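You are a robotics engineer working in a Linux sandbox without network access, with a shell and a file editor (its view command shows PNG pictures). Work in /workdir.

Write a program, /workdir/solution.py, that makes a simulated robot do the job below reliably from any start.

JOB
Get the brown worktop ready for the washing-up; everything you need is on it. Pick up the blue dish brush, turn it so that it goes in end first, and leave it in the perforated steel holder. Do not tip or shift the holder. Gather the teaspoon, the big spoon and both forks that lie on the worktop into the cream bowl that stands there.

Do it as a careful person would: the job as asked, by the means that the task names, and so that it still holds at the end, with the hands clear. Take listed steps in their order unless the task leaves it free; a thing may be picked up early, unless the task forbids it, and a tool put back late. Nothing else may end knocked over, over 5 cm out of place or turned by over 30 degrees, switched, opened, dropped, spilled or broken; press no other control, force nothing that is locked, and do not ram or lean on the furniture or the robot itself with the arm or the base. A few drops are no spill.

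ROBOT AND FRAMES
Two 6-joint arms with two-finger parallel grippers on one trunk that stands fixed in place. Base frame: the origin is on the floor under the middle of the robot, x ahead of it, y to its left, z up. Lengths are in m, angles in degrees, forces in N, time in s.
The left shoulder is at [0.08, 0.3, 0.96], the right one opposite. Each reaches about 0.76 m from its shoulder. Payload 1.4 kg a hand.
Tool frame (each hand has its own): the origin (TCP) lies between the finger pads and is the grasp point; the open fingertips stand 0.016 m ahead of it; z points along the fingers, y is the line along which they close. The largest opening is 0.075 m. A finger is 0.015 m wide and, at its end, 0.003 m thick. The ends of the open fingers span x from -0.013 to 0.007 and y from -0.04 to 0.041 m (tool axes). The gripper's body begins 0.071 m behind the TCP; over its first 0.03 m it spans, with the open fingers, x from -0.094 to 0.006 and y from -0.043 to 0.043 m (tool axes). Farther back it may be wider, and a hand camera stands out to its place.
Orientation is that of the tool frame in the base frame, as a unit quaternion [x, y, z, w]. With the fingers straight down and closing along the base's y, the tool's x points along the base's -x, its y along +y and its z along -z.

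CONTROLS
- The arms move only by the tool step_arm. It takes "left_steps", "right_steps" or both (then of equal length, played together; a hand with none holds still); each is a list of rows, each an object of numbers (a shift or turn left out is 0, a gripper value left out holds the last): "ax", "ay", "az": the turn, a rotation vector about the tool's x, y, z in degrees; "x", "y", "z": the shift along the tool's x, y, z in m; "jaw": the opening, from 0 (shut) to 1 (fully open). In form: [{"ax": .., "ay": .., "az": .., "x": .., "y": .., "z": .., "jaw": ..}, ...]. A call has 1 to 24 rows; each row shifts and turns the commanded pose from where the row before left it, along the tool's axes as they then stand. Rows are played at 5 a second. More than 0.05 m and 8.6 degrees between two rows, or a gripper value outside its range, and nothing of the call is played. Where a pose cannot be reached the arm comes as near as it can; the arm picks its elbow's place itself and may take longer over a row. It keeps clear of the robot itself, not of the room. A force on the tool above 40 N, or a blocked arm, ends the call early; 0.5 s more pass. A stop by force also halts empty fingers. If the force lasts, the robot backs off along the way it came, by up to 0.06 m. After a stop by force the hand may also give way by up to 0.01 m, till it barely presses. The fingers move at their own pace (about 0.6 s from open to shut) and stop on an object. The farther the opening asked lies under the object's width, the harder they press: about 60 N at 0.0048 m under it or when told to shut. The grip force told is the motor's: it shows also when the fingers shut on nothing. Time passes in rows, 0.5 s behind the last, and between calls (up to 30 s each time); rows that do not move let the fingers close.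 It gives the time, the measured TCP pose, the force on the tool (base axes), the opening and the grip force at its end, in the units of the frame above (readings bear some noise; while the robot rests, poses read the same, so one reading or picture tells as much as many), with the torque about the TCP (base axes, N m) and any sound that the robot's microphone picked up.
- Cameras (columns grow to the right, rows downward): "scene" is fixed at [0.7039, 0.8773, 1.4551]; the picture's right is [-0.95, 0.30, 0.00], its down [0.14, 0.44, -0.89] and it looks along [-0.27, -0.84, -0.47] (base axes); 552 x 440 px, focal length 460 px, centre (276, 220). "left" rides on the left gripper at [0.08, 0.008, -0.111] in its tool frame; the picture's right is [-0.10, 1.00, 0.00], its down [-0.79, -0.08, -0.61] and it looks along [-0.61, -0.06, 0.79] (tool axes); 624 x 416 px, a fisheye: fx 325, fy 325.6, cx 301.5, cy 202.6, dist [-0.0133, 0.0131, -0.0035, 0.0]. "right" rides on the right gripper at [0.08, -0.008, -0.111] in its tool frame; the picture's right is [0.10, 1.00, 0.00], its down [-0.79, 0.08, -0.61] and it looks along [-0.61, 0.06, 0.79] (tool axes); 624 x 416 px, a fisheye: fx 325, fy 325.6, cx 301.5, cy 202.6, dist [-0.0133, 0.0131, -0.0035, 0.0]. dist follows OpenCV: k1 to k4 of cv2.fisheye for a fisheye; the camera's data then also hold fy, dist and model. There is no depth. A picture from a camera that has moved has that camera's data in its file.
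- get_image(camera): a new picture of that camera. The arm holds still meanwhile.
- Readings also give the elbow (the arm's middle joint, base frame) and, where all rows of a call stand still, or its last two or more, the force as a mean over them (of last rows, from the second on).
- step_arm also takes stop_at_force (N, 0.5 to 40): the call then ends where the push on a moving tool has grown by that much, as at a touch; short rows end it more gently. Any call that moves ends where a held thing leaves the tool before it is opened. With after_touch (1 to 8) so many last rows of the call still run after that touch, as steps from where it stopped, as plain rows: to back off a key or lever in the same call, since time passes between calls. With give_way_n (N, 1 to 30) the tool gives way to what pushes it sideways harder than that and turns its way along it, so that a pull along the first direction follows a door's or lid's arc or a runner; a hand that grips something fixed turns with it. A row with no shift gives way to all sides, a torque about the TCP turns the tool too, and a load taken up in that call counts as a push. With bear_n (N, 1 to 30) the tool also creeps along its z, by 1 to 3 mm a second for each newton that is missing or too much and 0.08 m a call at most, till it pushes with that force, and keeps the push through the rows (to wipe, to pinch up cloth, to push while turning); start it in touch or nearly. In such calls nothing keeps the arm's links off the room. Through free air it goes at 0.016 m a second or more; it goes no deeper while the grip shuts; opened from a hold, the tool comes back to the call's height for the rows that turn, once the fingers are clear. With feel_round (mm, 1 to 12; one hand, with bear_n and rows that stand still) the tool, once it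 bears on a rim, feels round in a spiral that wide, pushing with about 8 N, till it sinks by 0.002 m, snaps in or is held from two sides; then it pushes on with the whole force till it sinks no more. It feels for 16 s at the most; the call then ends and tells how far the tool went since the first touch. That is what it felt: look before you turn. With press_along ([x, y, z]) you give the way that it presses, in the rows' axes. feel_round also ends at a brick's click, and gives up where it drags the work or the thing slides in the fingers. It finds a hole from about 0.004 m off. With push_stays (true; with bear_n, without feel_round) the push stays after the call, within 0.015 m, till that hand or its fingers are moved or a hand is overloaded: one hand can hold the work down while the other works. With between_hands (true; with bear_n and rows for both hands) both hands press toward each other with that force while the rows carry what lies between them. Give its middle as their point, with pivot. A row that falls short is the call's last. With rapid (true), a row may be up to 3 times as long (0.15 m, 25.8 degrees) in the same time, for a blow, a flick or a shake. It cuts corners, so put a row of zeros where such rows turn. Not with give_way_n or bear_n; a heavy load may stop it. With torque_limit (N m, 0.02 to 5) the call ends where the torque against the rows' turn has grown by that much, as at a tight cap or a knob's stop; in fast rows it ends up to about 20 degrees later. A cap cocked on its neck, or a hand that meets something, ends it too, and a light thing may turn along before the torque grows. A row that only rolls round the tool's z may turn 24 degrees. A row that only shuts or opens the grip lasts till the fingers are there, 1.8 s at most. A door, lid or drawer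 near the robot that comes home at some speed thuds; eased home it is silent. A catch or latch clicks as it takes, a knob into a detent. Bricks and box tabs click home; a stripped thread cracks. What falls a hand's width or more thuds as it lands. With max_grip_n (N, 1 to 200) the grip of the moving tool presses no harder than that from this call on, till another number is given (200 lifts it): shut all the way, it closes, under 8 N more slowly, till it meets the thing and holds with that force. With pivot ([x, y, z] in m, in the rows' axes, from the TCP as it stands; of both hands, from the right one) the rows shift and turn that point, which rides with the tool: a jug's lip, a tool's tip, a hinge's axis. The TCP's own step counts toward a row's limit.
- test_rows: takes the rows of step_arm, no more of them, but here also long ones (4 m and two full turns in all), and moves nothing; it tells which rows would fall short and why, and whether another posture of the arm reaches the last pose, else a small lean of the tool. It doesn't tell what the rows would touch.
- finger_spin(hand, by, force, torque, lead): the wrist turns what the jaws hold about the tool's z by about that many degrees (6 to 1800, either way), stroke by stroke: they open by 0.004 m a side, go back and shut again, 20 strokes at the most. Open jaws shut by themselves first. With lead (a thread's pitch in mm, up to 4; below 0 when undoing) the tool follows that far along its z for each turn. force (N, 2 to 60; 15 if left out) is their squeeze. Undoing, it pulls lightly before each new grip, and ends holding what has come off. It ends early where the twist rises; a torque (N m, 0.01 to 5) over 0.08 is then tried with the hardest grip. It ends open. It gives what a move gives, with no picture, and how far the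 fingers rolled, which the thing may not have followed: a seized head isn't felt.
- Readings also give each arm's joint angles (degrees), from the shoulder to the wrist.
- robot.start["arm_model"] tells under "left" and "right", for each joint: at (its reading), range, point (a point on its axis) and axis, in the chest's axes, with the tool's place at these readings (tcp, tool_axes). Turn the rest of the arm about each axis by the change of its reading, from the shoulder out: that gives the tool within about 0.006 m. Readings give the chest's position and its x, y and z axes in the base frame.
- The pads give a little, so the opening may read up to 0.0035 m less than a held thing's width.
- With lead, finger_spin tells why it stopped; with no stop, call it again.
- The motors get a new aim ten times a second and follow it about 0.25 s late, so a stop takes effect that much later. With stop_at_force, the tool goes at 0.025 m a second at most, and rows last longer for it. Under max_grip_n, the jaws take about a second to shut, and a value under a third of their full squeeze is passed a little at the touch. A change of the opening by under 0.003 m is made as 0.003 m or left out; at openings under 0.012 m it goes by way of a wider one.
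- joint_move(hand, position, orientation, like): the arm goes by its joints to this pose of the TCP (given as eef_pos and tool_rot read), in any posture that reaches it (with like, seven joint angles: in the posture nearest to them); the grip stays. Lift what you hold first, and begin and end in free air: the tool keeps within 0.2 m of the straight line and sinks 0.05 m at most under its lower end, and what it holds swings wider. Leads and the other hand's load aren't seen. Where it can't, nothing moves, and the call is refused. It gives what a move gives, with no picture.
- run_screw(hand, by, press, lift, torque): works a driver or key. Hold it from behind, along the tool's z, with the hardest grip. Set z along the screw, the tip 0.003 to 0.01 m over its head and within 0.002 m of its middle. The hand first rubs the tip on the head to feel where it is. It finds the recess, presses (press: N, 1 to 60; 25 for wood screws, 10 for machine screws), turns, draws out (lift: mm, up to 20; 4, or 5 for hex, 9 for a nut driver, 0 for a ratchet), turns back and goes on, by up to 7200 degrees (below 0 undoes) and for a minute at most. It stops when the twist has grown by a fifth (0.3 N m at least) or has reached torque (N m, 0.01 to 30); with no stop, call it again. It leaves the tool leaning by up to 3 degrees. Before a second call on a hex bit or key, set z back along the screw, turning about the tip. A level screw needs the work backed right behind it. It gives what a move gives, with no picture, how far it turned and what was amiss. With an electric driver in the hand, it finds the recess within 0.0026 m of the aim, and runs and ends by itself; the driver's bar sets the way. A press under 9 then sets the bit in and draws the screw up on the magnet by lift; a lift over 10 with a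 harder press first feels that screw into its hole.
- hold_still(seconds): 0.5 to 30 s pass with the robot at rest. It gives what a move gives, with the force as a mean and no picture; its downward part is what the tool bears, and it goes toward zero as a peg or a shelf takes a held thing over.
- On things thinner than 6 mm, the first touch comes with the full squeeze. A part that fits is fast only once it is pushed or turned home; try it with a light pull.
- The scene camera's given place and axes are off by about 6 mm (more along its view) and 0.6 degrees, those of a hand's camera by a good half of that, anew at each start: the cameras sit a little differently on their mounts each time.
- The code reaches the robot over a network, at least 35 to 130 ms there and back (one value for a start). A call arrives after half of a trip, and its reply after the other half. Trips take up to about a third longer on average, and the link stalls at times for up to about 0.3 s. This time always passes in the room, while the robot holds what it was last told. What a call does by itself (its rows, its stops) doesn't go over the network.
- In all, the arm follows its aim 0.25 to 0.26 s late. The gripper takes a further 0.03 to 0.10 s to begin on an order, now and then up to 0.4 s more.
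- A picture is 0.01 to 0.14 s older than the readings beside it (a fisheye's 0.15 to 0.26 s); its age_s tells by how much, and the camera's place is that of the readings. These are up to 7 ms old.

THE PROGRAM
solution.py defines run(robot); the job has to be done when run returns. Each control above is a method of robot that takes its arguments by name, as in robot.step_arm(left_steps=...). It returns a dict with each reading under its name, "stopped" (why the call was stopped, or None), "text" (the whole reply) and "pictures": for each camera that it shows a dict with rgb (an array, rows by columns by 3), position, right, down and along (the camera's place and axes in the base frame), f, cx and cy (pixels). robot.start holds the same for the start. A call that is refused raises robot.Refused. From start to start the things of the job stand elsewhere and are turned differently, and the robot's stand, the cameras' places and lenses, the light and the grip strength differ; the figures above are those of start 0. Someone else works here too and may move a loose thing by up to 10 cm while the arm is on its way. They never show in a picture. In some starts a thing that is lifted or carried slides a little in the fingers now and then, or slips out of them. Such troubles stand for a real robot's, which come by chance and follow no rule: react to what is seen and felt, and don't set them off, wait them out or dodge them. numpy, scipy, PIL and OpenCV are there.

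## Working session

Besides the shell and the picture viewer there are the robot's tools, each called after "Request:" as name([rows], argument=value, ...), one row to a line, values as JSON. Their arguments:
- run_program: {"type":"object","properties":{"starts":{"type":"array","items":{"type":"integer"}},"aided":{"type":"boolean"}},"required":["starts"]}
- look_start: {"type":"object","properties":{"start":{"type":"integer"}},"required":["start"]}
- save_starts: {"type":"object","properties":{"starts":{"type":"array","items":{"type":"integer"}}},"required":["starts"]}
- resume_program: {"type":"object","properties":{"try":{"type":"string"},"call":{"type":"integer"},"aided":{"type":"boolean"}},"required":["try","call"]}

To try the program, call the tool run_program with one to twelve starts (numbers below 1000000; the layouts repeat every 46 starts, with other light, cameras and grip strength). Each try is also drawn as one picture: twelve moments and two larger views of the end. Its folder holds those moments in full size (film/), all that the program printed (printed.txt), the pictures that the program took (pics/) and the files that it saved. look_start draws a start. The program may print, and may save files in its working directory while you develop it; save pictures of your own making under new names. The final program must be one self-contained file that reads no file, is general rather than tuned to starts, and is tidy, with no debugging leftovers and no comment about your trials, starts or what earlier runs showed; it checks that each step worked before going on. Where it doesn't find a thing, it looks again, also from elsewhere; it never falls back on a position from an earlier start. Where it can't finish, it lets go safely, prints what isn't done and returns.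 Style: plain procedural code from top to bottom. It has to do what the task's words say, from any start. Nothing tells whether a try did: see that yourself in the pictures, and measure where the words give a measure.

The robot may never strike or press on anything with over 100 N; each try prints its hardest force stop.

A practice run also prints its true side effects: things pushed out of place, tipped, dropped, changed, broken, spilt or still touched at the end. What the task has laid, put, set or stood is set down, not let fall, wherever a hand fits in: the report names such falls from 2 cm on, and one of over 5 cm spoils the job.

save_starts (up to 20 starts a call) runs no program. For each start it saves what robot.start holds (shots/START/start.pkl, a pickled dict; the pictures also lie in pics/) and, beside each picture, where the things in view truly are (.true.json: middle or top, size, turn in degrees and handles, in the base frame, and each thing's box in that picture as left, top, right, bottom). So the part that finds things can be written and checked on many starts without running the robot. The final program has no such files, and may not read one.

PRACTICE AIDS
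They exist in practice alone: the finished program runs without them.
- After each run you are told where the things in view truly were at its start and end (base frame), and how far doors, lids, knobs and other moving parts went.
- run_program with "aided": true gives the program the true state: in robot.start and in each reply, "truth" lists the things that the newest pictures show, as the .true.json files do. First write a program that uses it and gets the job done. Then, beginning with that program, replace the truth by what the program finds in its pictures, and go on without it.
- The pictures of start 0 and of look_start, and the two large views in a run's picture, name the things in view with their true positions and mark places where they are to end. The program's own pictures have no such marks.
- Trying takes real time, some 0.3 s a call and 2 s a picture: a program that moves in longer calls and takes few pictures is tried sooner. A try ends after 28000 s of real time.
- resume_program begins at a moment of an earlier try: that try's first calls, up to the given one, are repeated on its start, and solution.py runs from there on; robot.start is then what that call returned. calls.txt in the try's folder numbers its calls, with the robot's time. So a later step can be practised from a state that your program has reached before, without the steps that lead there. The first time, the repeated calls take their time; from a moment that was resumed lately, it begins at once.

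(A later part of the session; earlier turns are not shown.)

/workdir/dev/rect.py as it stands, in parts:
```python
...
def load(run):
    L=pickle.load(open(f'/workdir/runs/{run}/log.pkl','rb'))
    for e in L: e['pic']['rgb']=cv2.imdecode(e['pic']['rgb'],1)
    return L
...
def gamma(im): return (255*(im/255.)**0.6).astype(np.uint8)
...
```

```bash
cd /workdir; cat dev/cam.py dev/rect.py dev/ba.py dev/ba2.py dev/ba3.py
```

```text
import numpy as np, cv2
from scipy.spatial.transform import Rotation as Rot
def axes(p): return np.array([p['right'],p['down'],p['along']]).T
def project(p,X,R=None,t=None):
    R=axes(p) if R is None else R; t=np.asarray(p['position']) if t is None else t
    c=(np.asarray(X)-t)@R
    if p.get('model')=='fisheye':
        r=np.hypot(c[...,0],c[...,1])+1e-12; th=np.arctan2(r,c[...,2]); k=p['dist']; t2=th*th
        d=th*(1+t2*(k[0]+t2*(k[1]+t2*(k[2]+t2*k[3]))))/r
        return np.stack([p['cx']+p['f']*c[...,0]*d,p['cy']+p['fy']*c[...,1]*d],-1)
    return np.stack([p['cx']+p['f']*c[...,0]/c[...,2],p['cy']+p['f']*c[...,1]/c[...,2]],-1)
def corners(t):
    s=np.array(t['size'])/2; g=np.array([[a,b,c] for a in(-1,1) for b in(-1,1) for c in(-1,1)])*s
    return Rot.from_euler('z',t['yaw'],degrees=True).apply(g)+t['centre']
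import sys; sys.path.insert(0,'/workdir/dev')
from cam import *
import pickle, json
def load(run):
    L=pickle.load(open(f'/workdir/runs/{run}/log.pkl','rb'))
    for e in L: e['pic']['rgb']=cv2.imdecode(e['pic']['rgb'],1)
    return L
def truth_of(s):
    th={}
    for c in ['scene','left','right']:
        for t in json.load(open(f'/workdir/shots/{s%46}/pics/000_{c}.true.json'))['things']:
            if t['name']=='cutlery holder' and 'top' in t: t=dict(name=t['name'],centre=[*t['top'][:2],0.922],size=[.118,.118,.148],yaw=t['yaw'],tilt=0)
            if 'size' in t and 'centre' in t and t['centre'][2]>0.8: th[(t['name'],tuple(t['centre']))]=t
    return list(th.values())
def rectify(p,R=None,t=None,z=0.853,res=0.002,x0=0.3,x1=0.85,y0=-0.6,y1=0.65):
    X,Y=np.meshgrid(np.arange(x1,x0,-res),np.arange(y1,y0,-res),indexing='ij')
    u=project(p,np.stack([X,Y,z+0*X],-1),R,t).astype(np.float32)
    return cv2.remap(p['rgb'],u[...,0],u[...,1],cv2.INTER_LINEAR)
def gamma(im): return (255*(im/255.)**0.6).astype(np.uint8)
if __name__=='__main__':
    run=sys.argv[1]; L=load(run); th=truth_of(int(run.split('start')[1])); ims=[]
    for i in map(int,sys.argv[2:]):
        e=L[i]; im=gamma(rectify(e['pic']))
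        for t in th:
            c=corners(t)[[0,2,6,4]]; u=np.c_[(0.65-c[:,1])/.002,(0.85-c[:,0])/.002]
            cv2.polylines(im,[np.int32(u)],True,(0,255,0),1)
        cv2.putText(im,f"{i} {e['cam']} {e['tag']}",(4,14),0,0.5,(255,255,0),1); ims.append(im)
    while len(ims)%3: ims.append(ims[0]*0)
    cv2.imwrite('/workdir/view/a.png',np.vstack([np.hstack(ims[i:i+3]) for i in range(0,len(ims),3)])[...,::-1])
import sys; sys.path.insert(0,'/workdir/dev')
from rect import *
from scipy.optimize import least_squares
import itertools, time
np.set_printoptions(precision=1,suppress=True,linewidth=170)
def rays(p,uv):
    if p.get('model')=='fisheye':
        m=np.c_[(uv[:,0]-p['cx'])/p['f'],(uv[:,1]-p['cy'])/p['fy']]; d=np.hypot(*m.T)+1e-12; th=d.copy(); k=p['dist']
        for _ in range(6): t2=th*th; th=d/(1+t2*(k[0]+t2*(k[1]+t2*(k[2]+t2*k[3]))))
        return np.c_[m*(np.sin(th)/d)[:,None],np.cos(th)]
    v=np.c_[(uv[:,0]-p['cx'])/p['f'],(uv[:,1]-p['cy'])/p['f'],np.ones(len(uv))]
    return v/np.linalg.norm(v,axis=1)[:,None]
sift=cv2.SIFT_create(1500,contrastThreshold=0.015)
def feats(p):
    g=cv2.cvtColor(gamma(p['rgb']),cv2.COLOR_RGB2GRAY); m=np.full(g.shape,255,np.uint8)
    if p.get('model')=='fisheye': cv2.fillPoly(m,[np.int32([[300,140],[405,280],[485,330],[485,416],[140,416],[140,300],[200,280]])],0)
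    k,d=sift.detectAndCompute(g,m); d=np.sqrt(d/(d.sum(1)[:,None]+1e-9))
    return rays(p,np.array([x.pt for x in k])),d
def epi(a,b,t):
    t=t/np.linalg.norm(t,axis=-1,keepdims=True); n1=np.cross(t,a); n2=np.cross(t,b)
    return (n1*b).sum(-1)/np.sqrt((n1*n1).sum(-1)+(n2*n2).sum(-1)+1e-6)
def matches(P):
    F=[feats(p) for p in P]; M=[]
    for i,j in itertools.combinations(range(len(P)),2):
        t=P[j]['position']-P[i]['position']
        if np.linalg.norm(t)<0.03: continue
        s=F[i][1]@F[j][1].T; b=s.argmax(1); top=np.partition(s,-2,1)[:,-2:]
        ok=(np.sqrt(2-2*top[:,1]+1e-6)<0.8*np.sqrt(2-2*top[:,0]+1e-6))&(s.argmax(0)[b]==np.arange(len(b)))
        A,B=F[i][0][ok],F[j][0][b[ok]]
        g=np.abs(epi(A@axes(P[i]).T,B@axes(P[j]).T,t))<0.12
        if g.sum()>=10: M+= [(i,j,a,b) for a,b in zip(A[g],B[g])]
    return [np.array(x) for x in zip(*M)]
def solve(P,M,sr=0.06,st=0.008):
    I,J,A,B=M; n=len(P); R0=np.array([axes(p) for p in P]); T0=np.array([p['position'] for p in P])
    w=np.array([[1/0.007]*3+[1/0.005]*3 if 'fy' not in p else [1/sr]*3+[1/st]*3 for p in P])
    def poses(x):
        x=x.reshape(n,6); return Rot.from_rotvec(x[:,:3]).as_matrix()@R0,T0+x[:,3:]
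    def e(x):
        R,T=poses(x); return epi(np.einsum('nij,nj->ni',R[I],A),np.einsum('nij,nj->ni',R[J],B),T[J]-T[I])
    x=np.zeros(6*n)
    for sc in [.05,.03,.02,.01,.01,.005,.005,.003,.003,.002,.002,.002,.002]:
        r=e(x); Jm=np.stack([(e(x+1e-6*d)-r)/1e-6 for d in np.eye(6*n)],1); W=1/(sc**2*(1+(r/sc)**2)**2)
        H=Jm.T@(Jm*W[:,None])+np.diag(w.ravel()**2); x=x-np.linalg.solve(H,Jm.T@(W*r)+w.ravel()**2*x)
    return x.reshape(n,6),e(x),*poses(x)
if __name__=='__main__':
    run=sys.argv[1]; L=load(run); P=[e['pic'] for e in L]; t=time.time(); M=matches(P); print(len(M[0]),time.time()-t)
    x,r,R,T=solve(P,M); print(time.time()-t,(np.abs(r)<.003).mean())
    for i,e in enumerate(L):
        n=((np.abs(r)<.003)&((M[0]==i)|(M[1]==i))).sum()
        if e['cam']=='scene': print(i,n,np.degrees(x[i,:3]),x[i,3:]*1e3); continue
        Rt=Rot.from_quat(e['now'][e['cam']+'_tool_rot']).as_matrix(); tcp=np.array(e['now'][e['cam']+'_eef_pos'])
        dt=T[i]+Rot.from_rotvec(x[i,:3]).apply(tcp-e['pic']['position'])-tcp
        print(f"{i:2d} {e['tag']:28s}{n:4d} rot base",np.degrees(x[i,:3]),'tool',np.degrees(Rt.T@x[i,:3]),'dcam',x[i,3:]*1e3,'dtcp',dt*1e3)
    pickle.dump((R,T),open(f'/workdir/runs/{run}/ba.pkl','wb'))
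import sys; sys.path.insert(0,'/workdir/dev')
from ba import *
from base import forward, inverse, SIDE
import scipy.sparse as sp, os
def lin(R,T,M):
    I,J,A,B=M; a=np.einsum('nij,nj->ni',R[I],A); b=np.einsum('nij,nj->ni',R[J],B); t=T[J]-T[I]; r=epi(a,b,t); h=1e-6; E=np.eye(3)*h
    da=np.stack([(epi(a+np.cross(d,a),b,t)-r)/h for d in E],1); db=np.stack([(epi(a,b+np.cross(d,b),t)-r)/h for d in E],1); dt=np.stack([(epi(a,b,t+d)-r)/h for d in E],1)
    cols=np.c_[6*I[:,None]+np.arange(6),6*J[:,None]+np.arange(6)]
    return r,sp.csr_matrix((np.c_[da,-dt,db,dt].ravel(),(np.repeat(np.arange(len(I)),12),cols.ravel())),shape=(len(I),6*len(R)))
def fit(poses,sig,M,scales,x=None):
    x=np.zeros(len(sig)) if x is None else x
    for sc in scales:
        R,T=poses(x); r,Jp=lin(R,T,M); G=[]
        for d in np.eye(len(x))*1e-6:
            R2,T2=poses(x+d); G.append(np.c_[Rot.from_matrix(R2@R.transpose(0,2,1)).as_rotvec(),T2-T].ravel()/1e-6)
        G=np.array(G).T; W=1/(sc**2*(1+(r/sc)**2)**2)
        H=G.T@(Jp.T@sp.diags(W)@Jp).toarray()@G+np.diag(1/sig**2); x=x-np.linalg.solve(H,G.T@(Jp.T@(W*r))+x/sig**2)
    r,_=lin(*poses(x),M); return x,r,np.sqrt(np.diag(np.linalg.inv(H)))
def cost(r): return f"inl.003 {(np.abs(r)<.003).mean():.3f} inl.001 {(np.abs(r)<.001).mean():.3f}"
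def getM(run,P):
    f=f'/workdir/runs/{run}/M.pkl'
    if not os.path.exists(f): pickle.dump(matches(P),open(f,'wb'))
    return pickle.load(open(f,'rb'))
def gravity(q):
    fore=q[:,1]+q[:,2]-np.pi/2-0.24; pitch=q[:,1]+q[:,2]+q[:,3]-np.pi
    t4=-np.sin(pitch)*(0.5+0.5*np.cos(q[:,4])); t3=0.4*t4+0.7*np.cos(fore); t2=0.5*t3+0.7*np.sin(q[:,1])
    return np.c_[t2,t3,t4,np.cos(pitch)*np.sin(q[:,4])]
if __name__=='__main__':
  np.set_printoptions(precision=2)
  for run in sys.argv[1:]:
    L=load(run); P=[e['pic'] for e in L]; M=getM(run,P); print(run,len(M[0]))
    R0=np.array([axes(p) for p in P]); T0=np.array([p['position'] for p in P])
    idx={h:np.array([i for i,e in enumerate(L) if e['cam']==h]) for h in SIDE}
    tool={h:(np.array([L[i]['now'][h+'_eef_pos'] for i in idx[h]]),Rot.from_quat([L[i]['now'][h+'_tool_rot'] for i in idx[h]]).as_matrix()) for h in SIDE}
    Q={h:inverse(h,*tool[h]) for h in SIDE}
    def poses(x):
        R,T=R0.copy(),T0.copy()
        for k,h in enumerate(SIDE):
            y=x[16*k:16*k+16]; q=Q[h]+y[:6]; q[:,1:5]+=gravity(Q[h])*y[12:16]
            p,Rt=forward(h,q); p0,Rt0=tool[h]; D=Rt0.transpose(0,2,1)
            R[idx[h]]=Rt@Rot.from_rotvec(y[6:9]).as_matrix()@D@R0[idx[h]]
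            T[idx[h]]=p+np.einsum('nij,nj->ni',Rt,np.einsum('nij,nj->ni',D,T0[idx[h]]-p0)+y[9:12])
        return R,T
    sc=[.05,.03,.02,.01,.01,.005,.005,.003,.003,.002,.002,.002,.002]
    for flex in [1e-5,.02]:
        sig=np.tile([.01,.04,.04,.04,.04,.06]+[.006]*3+[.003]*3+[flex]*4,2)
        x,r,sd=fit(poses,sig,M,sc); print('flex',flex,cost(r))
        for k,h in enumerate(SIDE):
            y=x[16*k:16*k+16]; print('  ',h,'dq',np.degrees(y[:6]),'+-',np.degrees(sd[16*k:16*k+6]),'cam',np.degrees(y[6:9]),y[9:12]*1e3,'flex',np.degrees(y[12:]))
    Rm,Tm=poses(x); n=len(P)
    def free(z): z=z.reshape(n,6); return Rot.from_rotvec(z[:,:3]).as_matrix()@Rm,Tm+z[:,3:]
    z,r,sd=fit(free,np.tile([.02]*3+[.008]*3,n),M,[.005,.003,.002,.002,.002,.0015]); print('free',cost(r)); z=z.reshape(n,6); sd=sd.reshape(n,6)
    print('rms rot',np.degrees(z[:,:3].std(0)),'trans',z[:,3:].std(0)*1e3)
    pickle.dump((free(z.ravel()),(Rm,Tm),sd),open(f'/workdir/runs/{run}/ba.pkl','wb'))
import sys; sys.path.insert(0,'/workdir/dev')
from ba2 import *
np.set_printoptions(precision=2)
for run in sys.argv[1:]:
    L=load(run); P=[e['pic'] for e in L]; M=getM(run,P); print(run,len(M[0]))
    R0=np.array([axes(p) for p in P]); T0=np.array([p['position'] for p in P])
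    idx={h:np.array([i for i,e in enumerate(L) if e['cam']==h]) for h in SIDE}
    tool={h:(np.array([L[i]['now'][h+'_eef_pos'] for i in idx[h]]),Rot.from_quat([L[i]['now'][h+'_tool_rot'] for i in idx[h]]).as_matrix()) for h in SIDE}
    Q={h:inverse(h,*tool[h]) for h in SIDE}; home=np.radians([0,26.6,93.2,60,0,0]); N=23
    def poses(x):
        R,T=R0.copy(),T0.copy()
        for k,h in enumerate(SIDE):
            y=x[N*k:N*k+N]; q=Q[h]+y[:6]; q[:,1:5]+=gravity(Q[h])*y[12:16]
            p,Rt=forward(h,q); p0,Rt0=tool[h]; D=Rt0.transpose(0,2,1)
            p=p+y[16:19]-(forward(h,home+y[:6])[0]-forward(h,home)[0])
            for j in range(3):
                qq=Q[h].copy(); qq[:,3+j]+=y[3+j]; p=p-y[19+j]*(forward(h,qq)[0]-p0-(forward(h,home+np.eye(6)[3+j]*y[3+j])[0]-forward(h,home)[0]))
            R[idx[h]]=Rt@Rot.from_rotvec(y[6:9]).as_matrix()@D@R0[idx[h]]
            T[idx[h]]=p+np.einsum('nij,nj->ni',Rt,np.einsum('nij,nj->ni',D,T0[idx[h]]-p0)+y[9:12])
        return R,T
    sc=[.05,.03,.02,.01,.01,.005,.005,.003,.003,.002,.002,.002,.002,.002,.002]
    for al in [1e-5,1]:
        sig=np.tile([.005,.02,.02,.04,.04,.06]+[.006]*3+[.003]*3+[.02]*4+[.005]*3+[al]*4,2)
        x,r,sd=fit(poses,sig,M,sc); print('alpha',al,cost(r))
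        for k,h in enumerate(SIDE):
            y=x[N*k:N*k+N]; print('  ',h,'dq',np.degrees(y[:6]),'cam',np.degrees(y[6:9]),y[9:12]*1e3,'flex',np.degrees(y[12:16]),'base',y[16:19]*1e3,'al',y[19:22])
    Rm,Tm=poses(x); n=len(P)
    def free(z): z=z.reshape(n,6); return Rot.from_rotvec(z[:,:3]).as_matrix()@Rm,Tm+z[:,3:]
    z,r,sd=fit(free,np.tile([.02]*3+[.008]*3,n),M,[.005,.003,.002,.002,.002,.0015]); print('free',cost(r)); z=z.reshape(n,6); sd=sd.reshape(n,6)
    print('rms rot',np.degrees(z[:,:3].std(0)),'trans',z[:,3:].std(0)*1e3)
    pickle.dump((free(z.ravel()),(Rm,Tm),sd),open(f'/workdir/runs/{run}/ba.pkl','wb'))
```

```bash
cd /workdir; cat dev/ov.py dev/search.py dev/cat.py; cat solution.py | tail -30; ls runs; ls runs/008_start46; cat runs/008_start46/printed.txt | head -30
```

```text
import sys; sys.path.insert(0,'/workdir/dev')
from rect import *
ims=[]
for run in sys.argv[1:]:
    L=load(run); th=truth_of(int(run.split('start')[1])); (R,T),(Rm,Tm),sd=pickle.load(open(f'runs/{run}/ba.pkl','rb'))
    for cam in ['left','right']:
        st=[]
        for i,e in enumerate(L):
            if e['cam']!=cam: continue
            p=dict(e['pic']); m=np.full((416,624),255,np.uint8); cv2.fillPoly(m,[np.int32([[300,140],[405,280],[485,330],[485,416],[140,416],[140,300],[200,280]])],0)
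            im=rectify(p,R[i],T[i],res=.00133).astype(np.float32); p['rgb']=m; mm=rectify(p,R[i],T[i],res=.00133); im[mm<255]=np.nan; st.append(im)
        im=gamma(np.nan_to_num(np.nanmedian(st,0)))
        for t in th:
            c=corners(t)[[0,2,6,4]]; u=np.c_[(0.65-c[:,1])/.00133,(0.85-c[:,0])/.00133]
            cv2.polylines(im,[np.int32(u)],True,(0,255,0),1)
        ims.append(im)
cv2.imwrite('/workdir/view/a.png',np.vstack([np.hstack(ims[i:i+2]) for i in range(0,len(ims),2)])[...,::-1])
import sys; sys.path.insert(0,'/workdir/dev')
from base import *
from rect import truth_of
rad=np.radians
def balls(hand,p,R,gap):
    g=gap/2
    B=[[-.012,g+.006,-.008,.014],[-.02,g+.01,-.03,.022],[-.015,g+.012,-.06,.022],[-.075,g+.012,-.062,.02],[-.044,.03,-.075,.03]]
    B=np.array(B+[[x,-y,z,r] for x,y,z,r in B]+[[-.044,0,-.11,.033],[-.044,0,-.166,.035],[.02,0,-.12,.01],[.055,0,-.12,.01],[.088,0,-.118,.02]])
    C=p[...,None,:]+B[:,:3]@R.swapaxes(-1,-2); q=inverse(hand,p,R); w=p-R@WRIST_TO_TCP
    L4=turn('z',q[...,0])@turn('y',q[...,1]+q[...,2]+q[...,3]-np.pi)
    E=w[...,None,:]+np.array([[.07,0,0],[0,0,.074]])@L4.swapaxes(-1,-2)
    return np.concatenate([C,E],-2),np.r_[B[:,3],.042,.042],q
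def cyl(C,c,r,top):
    a=np.hypot(C[...,0]-c[0],C[...,1]-c[1])-r; b=C[...,2]-top
    return np.hypot(np.maximum(a,0),np.maximum(b,0))+np.minimum(np.maximum(a,b),0)
def clear(hand,p,R,gap,H,Bw):
    C,r,q=balls(hand,p,R,gap)
    d=np.minimum(cyl(C,H,.059,.996),cyl(C,Bw,.086,.91))-r
    d=np.minimum(d,C[...,2]-r-.848+.012)
    return d.min(-1),q
Z=lambda s:np.interp(s,[-.125,-.06,-.01,.03,.07,.102],[.007,.013,.022,.03,.034,.03])
if __name__=='__main__':
  for st in range(46):
    if st==28: continue
    th={t['name']:t for t in truth_of(st)}; b=th['dish brush']; H=np.array(th['cutlery holder']['centre']); Bw=th['bowl']['centre']
    Rb=turn('z',rad(b['yaw'])); cb=np.array([*b['centre'][:2],.848]); out=f"{st:2d} x{cb[0]:.2f} y{b['yaw']:5.0f} dH{np.hypot(H[0]-.08,H[1]+.3):.2f} "
    for end,tip,ss in [('handle',np.array([-.125,0,.007]),[.05,.07,.102]),('head',np.array([.125,0,.02]),[-.06,-.085,-.105])]:
        best=(-99,)
        for s in ss:
          g=np.array([s,0,Z(s)]); ax=(g-tip)/np.linalg.norm(g-tip); Lg=np.linalg.norm(g-tip)
          for flip in (0,np.pi):
            for t in range(-20,45,5):
                Rg=tool_axes(flip,rad(t)); d,q=clear('right',cb+Rb@g,Rb@Rg,.045,H,Bw); m0=min(margin(q),d*1e3)
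                if m0<max(best[0],0): continue
                up=Rot.align_vectors([[0,0,1]],[ax])[0].as_matrix()
                sp,lx,ly=[a.ravel() for a in np.meshgrid(rad(np.arange(0,360,15)),rad(np.arange(-30,31,10)),rad(np.arange(-30,31,10)),indexing='ij')]
                Rw=Rot.from_rotvec(np.c_[lx,ly,0*lx]).as_matrix()@turn('z',sp)@up; a=Rw@ax; ok=a[:,2]>np.cos(rad(31))
                pre=np.array([H[0]-.01,H[1],1.011])+a*Lg; fin=np.array([H[0]-.01,H[1],.924])+a*(Lg-.072/a[:,2:])
                d1,q1=clear('right',pre,Rw@Rg,.02,H,Bw); d2,q2=clear('right',fin,Rw@Rg,.04,H,Bw)
                m1=np.where(ok,np.minimum(margin(q1),d1*1e3),-99).reshape(24,-1); m2=np.where(ok,np.minimum(margin(q2),d2*1e3),-99).reshape(24,-1)
                m=np.minimum(np.minimum(m1.max(1),m2.max(1)),m0); i=m.argmax()
                if m[i]>best[0]: best=(m[i],s,int(flip>0),t,np.degrees(q2.reshape(24,-1,6)[i,m2[i].argmax()])[3:].round().astype(int).tolist())
        out+=f"| {end} {best[0]:5.1f} {str(best[1:]):38s}"
    print(out)
import sys, cv2, numpy as np
out,cols,scale=sys.argv[1],int(sys.argv[2]),float(sys.argv[3])
ims=[cv2.imread(f) for f in sys.argv[4:]]
h=max(i.shape[0] for i in ims); w=max(i.shape[1] for i in ims)
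ims=[cv2.copyMakeBorder(i,0,h-i.shape[0],0,w-i.shape[1],cv2.BORDER_CONSTANT) for i in ims]
for i,f in zip(ims,sys.argv[4:]): cv2.putText(i,'/'.join(f.split('/')[1:]).replace('pics/','').replace('film/','')[:-4],(4,14),0,0.45,(0,255,255),1)
while len(ims)%cols: ims.append(ims[0]*0)
m=np.vstack([np.hstack(ims[i:i+cols]) for i in range(0,len(ims),cols)])
cv2.imwrite('view/'+out,cv2.resize(m,None,fx=scale,fy=scale,interpolation=cv2.INTER_AREA if scale<1 else cv2.INTER_CUBIC))
def jaw(hand, gap, **kw):
    return play(hand, [{'jaw': float(np.clip(gap / 0.075, 0, 1))}], **kw)
def picture(cam, tag=''):
    r = S.robot.get_image(camera=cam)
    p = r['pictures'][cam]
    S.log.append(dict(cam=cam, tag=tag, pic=p, truth=r.get('truth'), now={k: v for k, v in S.now.items() if k not in ('pictures', 'truth', 'text', 'arm_model')}))
    return p
def begin(robot):
    S.robot, S.now, S.log = robot, robot.start, []
def finish():
    for e in S.log: e['pic'] = dict(e['pic'], rgb=cv2.imencode('.png', e['pic']['rgb'])[1])
    pickle.dump(S.log, open('log.pkl', 'wb'))
SURVEY = [[0, 3, 72, 83, 0, 0], [-10, 20, 55, 75, -45, -45], [-25, 30, 40, 70, -30, -100], [0, 20, 60, 75, -5, -90], [-25, -10, 105, 75, 10, 20],
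          [0, 20, 65, 60, 20, 105], [-30, 15, 60, 75, 30, 110], [-45, -25, 105, 75, 40, 105]]
def run(robot):
    begin(robot)
    rad = np.radians
    for c in ['scene', 'left', 'right']:
        S.log.append(dict(cam=c, tag='start', pic=robot.start['pictures'][c], truth=robot.start.get('truth'), now={k: v for k, v in S.now.items() if k not in ('pictures', 'truth', 'text', 'arm_model')}))
    for h in SIDE:
        p, R = pose(h)
        line_to(h, p + [0, 0, 0.09], R)
        jaw(h, 0)
        swing_to(h, *forward(h, rad(SURVEY[0])))
    for h in SIDE:
        m = np.array([1, 1, 1, 1, 1, 1] if h == 'left' else [-1, 1, 1, 1, -1, -1])
        for q in SURVEY:
            swing_to(h, *forward(h, rad(q) * m)); play(h, [{'x': 0}]); picture(h, 'S')
        swing_to(h, *forward(h, rad(SURVEY[0])))
    finish()
002_start1
005_start0
006_start16
006_start2
006_start9
007_start20
007_start7
008_start46
008_start47
008_start49
008_start54
008_start55
008_start58
008_start59
008_start64
008_start68
008_start69
008_start76
008_start77
calls.txt
film
film.png
log.pkl
pics
printed.txt
solution.py
```

```bash
cd /workdir; cat shots/0/pics/000_scene.true.json | python3 -c "import json,sys; d=json.load(sys.stdin); [print(t) for t in d['things']]; print(d.keys())"; python3 - <<'E'
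import sys; sys.path.insert(0,'/workdir/dev')
from rect import *
L=load('008_start46')
for i,e in enumerate(L): print(i,e['cam'],e['tag'],e['pic']['age_s'])
ims=[gamma(e['pic']['rgb']) for e in L if e['tag']=='S']
ims=[cv2.resize(i,None,fx=.75,fy=.75,interpolation=cv2.INTER_AREA) for i in ims]
cv2.imwrite('/workdir/view/a.png',np.vstack([np.hstack(ims[i:i+4]) for i in range(0,16,4)])[...,::-1])
E
```

```text
{'name': 'dish brush', 'centre': [0.614, -0.429, 0.868], 'size': [0.25, 0.05, 0.039], 'yaw': -1.0, 'tilt': 0, 'foot_top_z': [0.848, 0.887], 'handles': [[0.549, -0.428, 0.861]], 'box': [161, 190, 217, 198]}
{'name': 'cutlery holder', 'top': [0.72, -0.276, 0.852], 'size': [0.084, 0.084], 'yaw': 124.0}
{'name': 'teaspoon', 'centre': [0.449, -0.27, 0.855], 'size': [0.14, 0.029, 0.014], 'yaw': -167.0, 'tilt': 0, 'foot_top_z': [0.848, 0.862], 'handles': [[0.468, -0.266, 0.855]], 'box': [227, 206, 262, 218]}
{'name': 'bowl', 'top': [0.51, -0.068, 0.863], 'size': [0.076, 0.076], 'yaw': 160.0}
{'name': 'spoon', 'centre': [0.52, -0.335, 0.857], 'size': [0.189, 0.039, 0.018], 'yaw': 0.0, 'tilt': 0, 'foot_top_z': [0.848, 0.866], 'handles': [[0.494, -0.335, 0.856]], 'box': [179, 204, 243, 213]}
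{'name': 'fork', 'centre': [0.516, 0.082, 0.859], 'size': [0.195, 0.025, 0.022], 'yaw': 179.0, 'tilt': 0, 'foot_top_z': [0.848, 0.87], 'handles': [[0.543, 0.081, 0.855]], 'box': [204, 282, 286, 299]}
{'name': 'fork', 'centre': [0.52, 0.334, 0.859], 'size': [0.195, 0.025, 0.022], 'yaw': -52.0, 'tilt': 0, 'foot_top_z': [0.848, 0.87], 'handles': [[0.503, 0.356, 0.855]], 'box': [235, 340, 335, 401]}
{'name': 'salt shaker', 'centre': [0.69, 0.336, 0.892], 'size': [0.042, 0.042, 0.088], 'yaw': -90.0, 'tilt': 0, 'foot_top_z': [0.848, 0.936], 'box': [168, 356, 197, 410]}
{'name': 'cutlery drawer', 'centre': [0.59, 0.274, 0.564], 'handles': [[0.412, 0.269, 0.623]], 'moves': 'slides', 'axis': [-1.0, 0.0, 0.0], 'now': 0.0, 'shut_open': [0.0, 0.3]}
{'name': 'bowl', 'centre': [0.51, -0.068, 0.879], 'size': [0.172, 0.172, 0.062], 'yaw': 160.0, 'tilt': 0, 'foot_top_z': [0.848, 0.91], 'box': [198, 217, 271, 262]}
dict_keys(['time_s', 'things'])
0 scene start 0.049
1 left start 0.167
2 right start 0.229
3 left S 0.186
4 left S 0.159
5 left S 0.162
6 left S 0.169
7 left S 0.185
8 left S 0.16
9 left S 0.165
10 left S 0.179
11 right S 0.232
12 right S 0.205
13 right S 0.208
14 right S 0.237
15 right S 0.23
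16 right S 0.237
17 right S 0.219
18 right S 0.223
```

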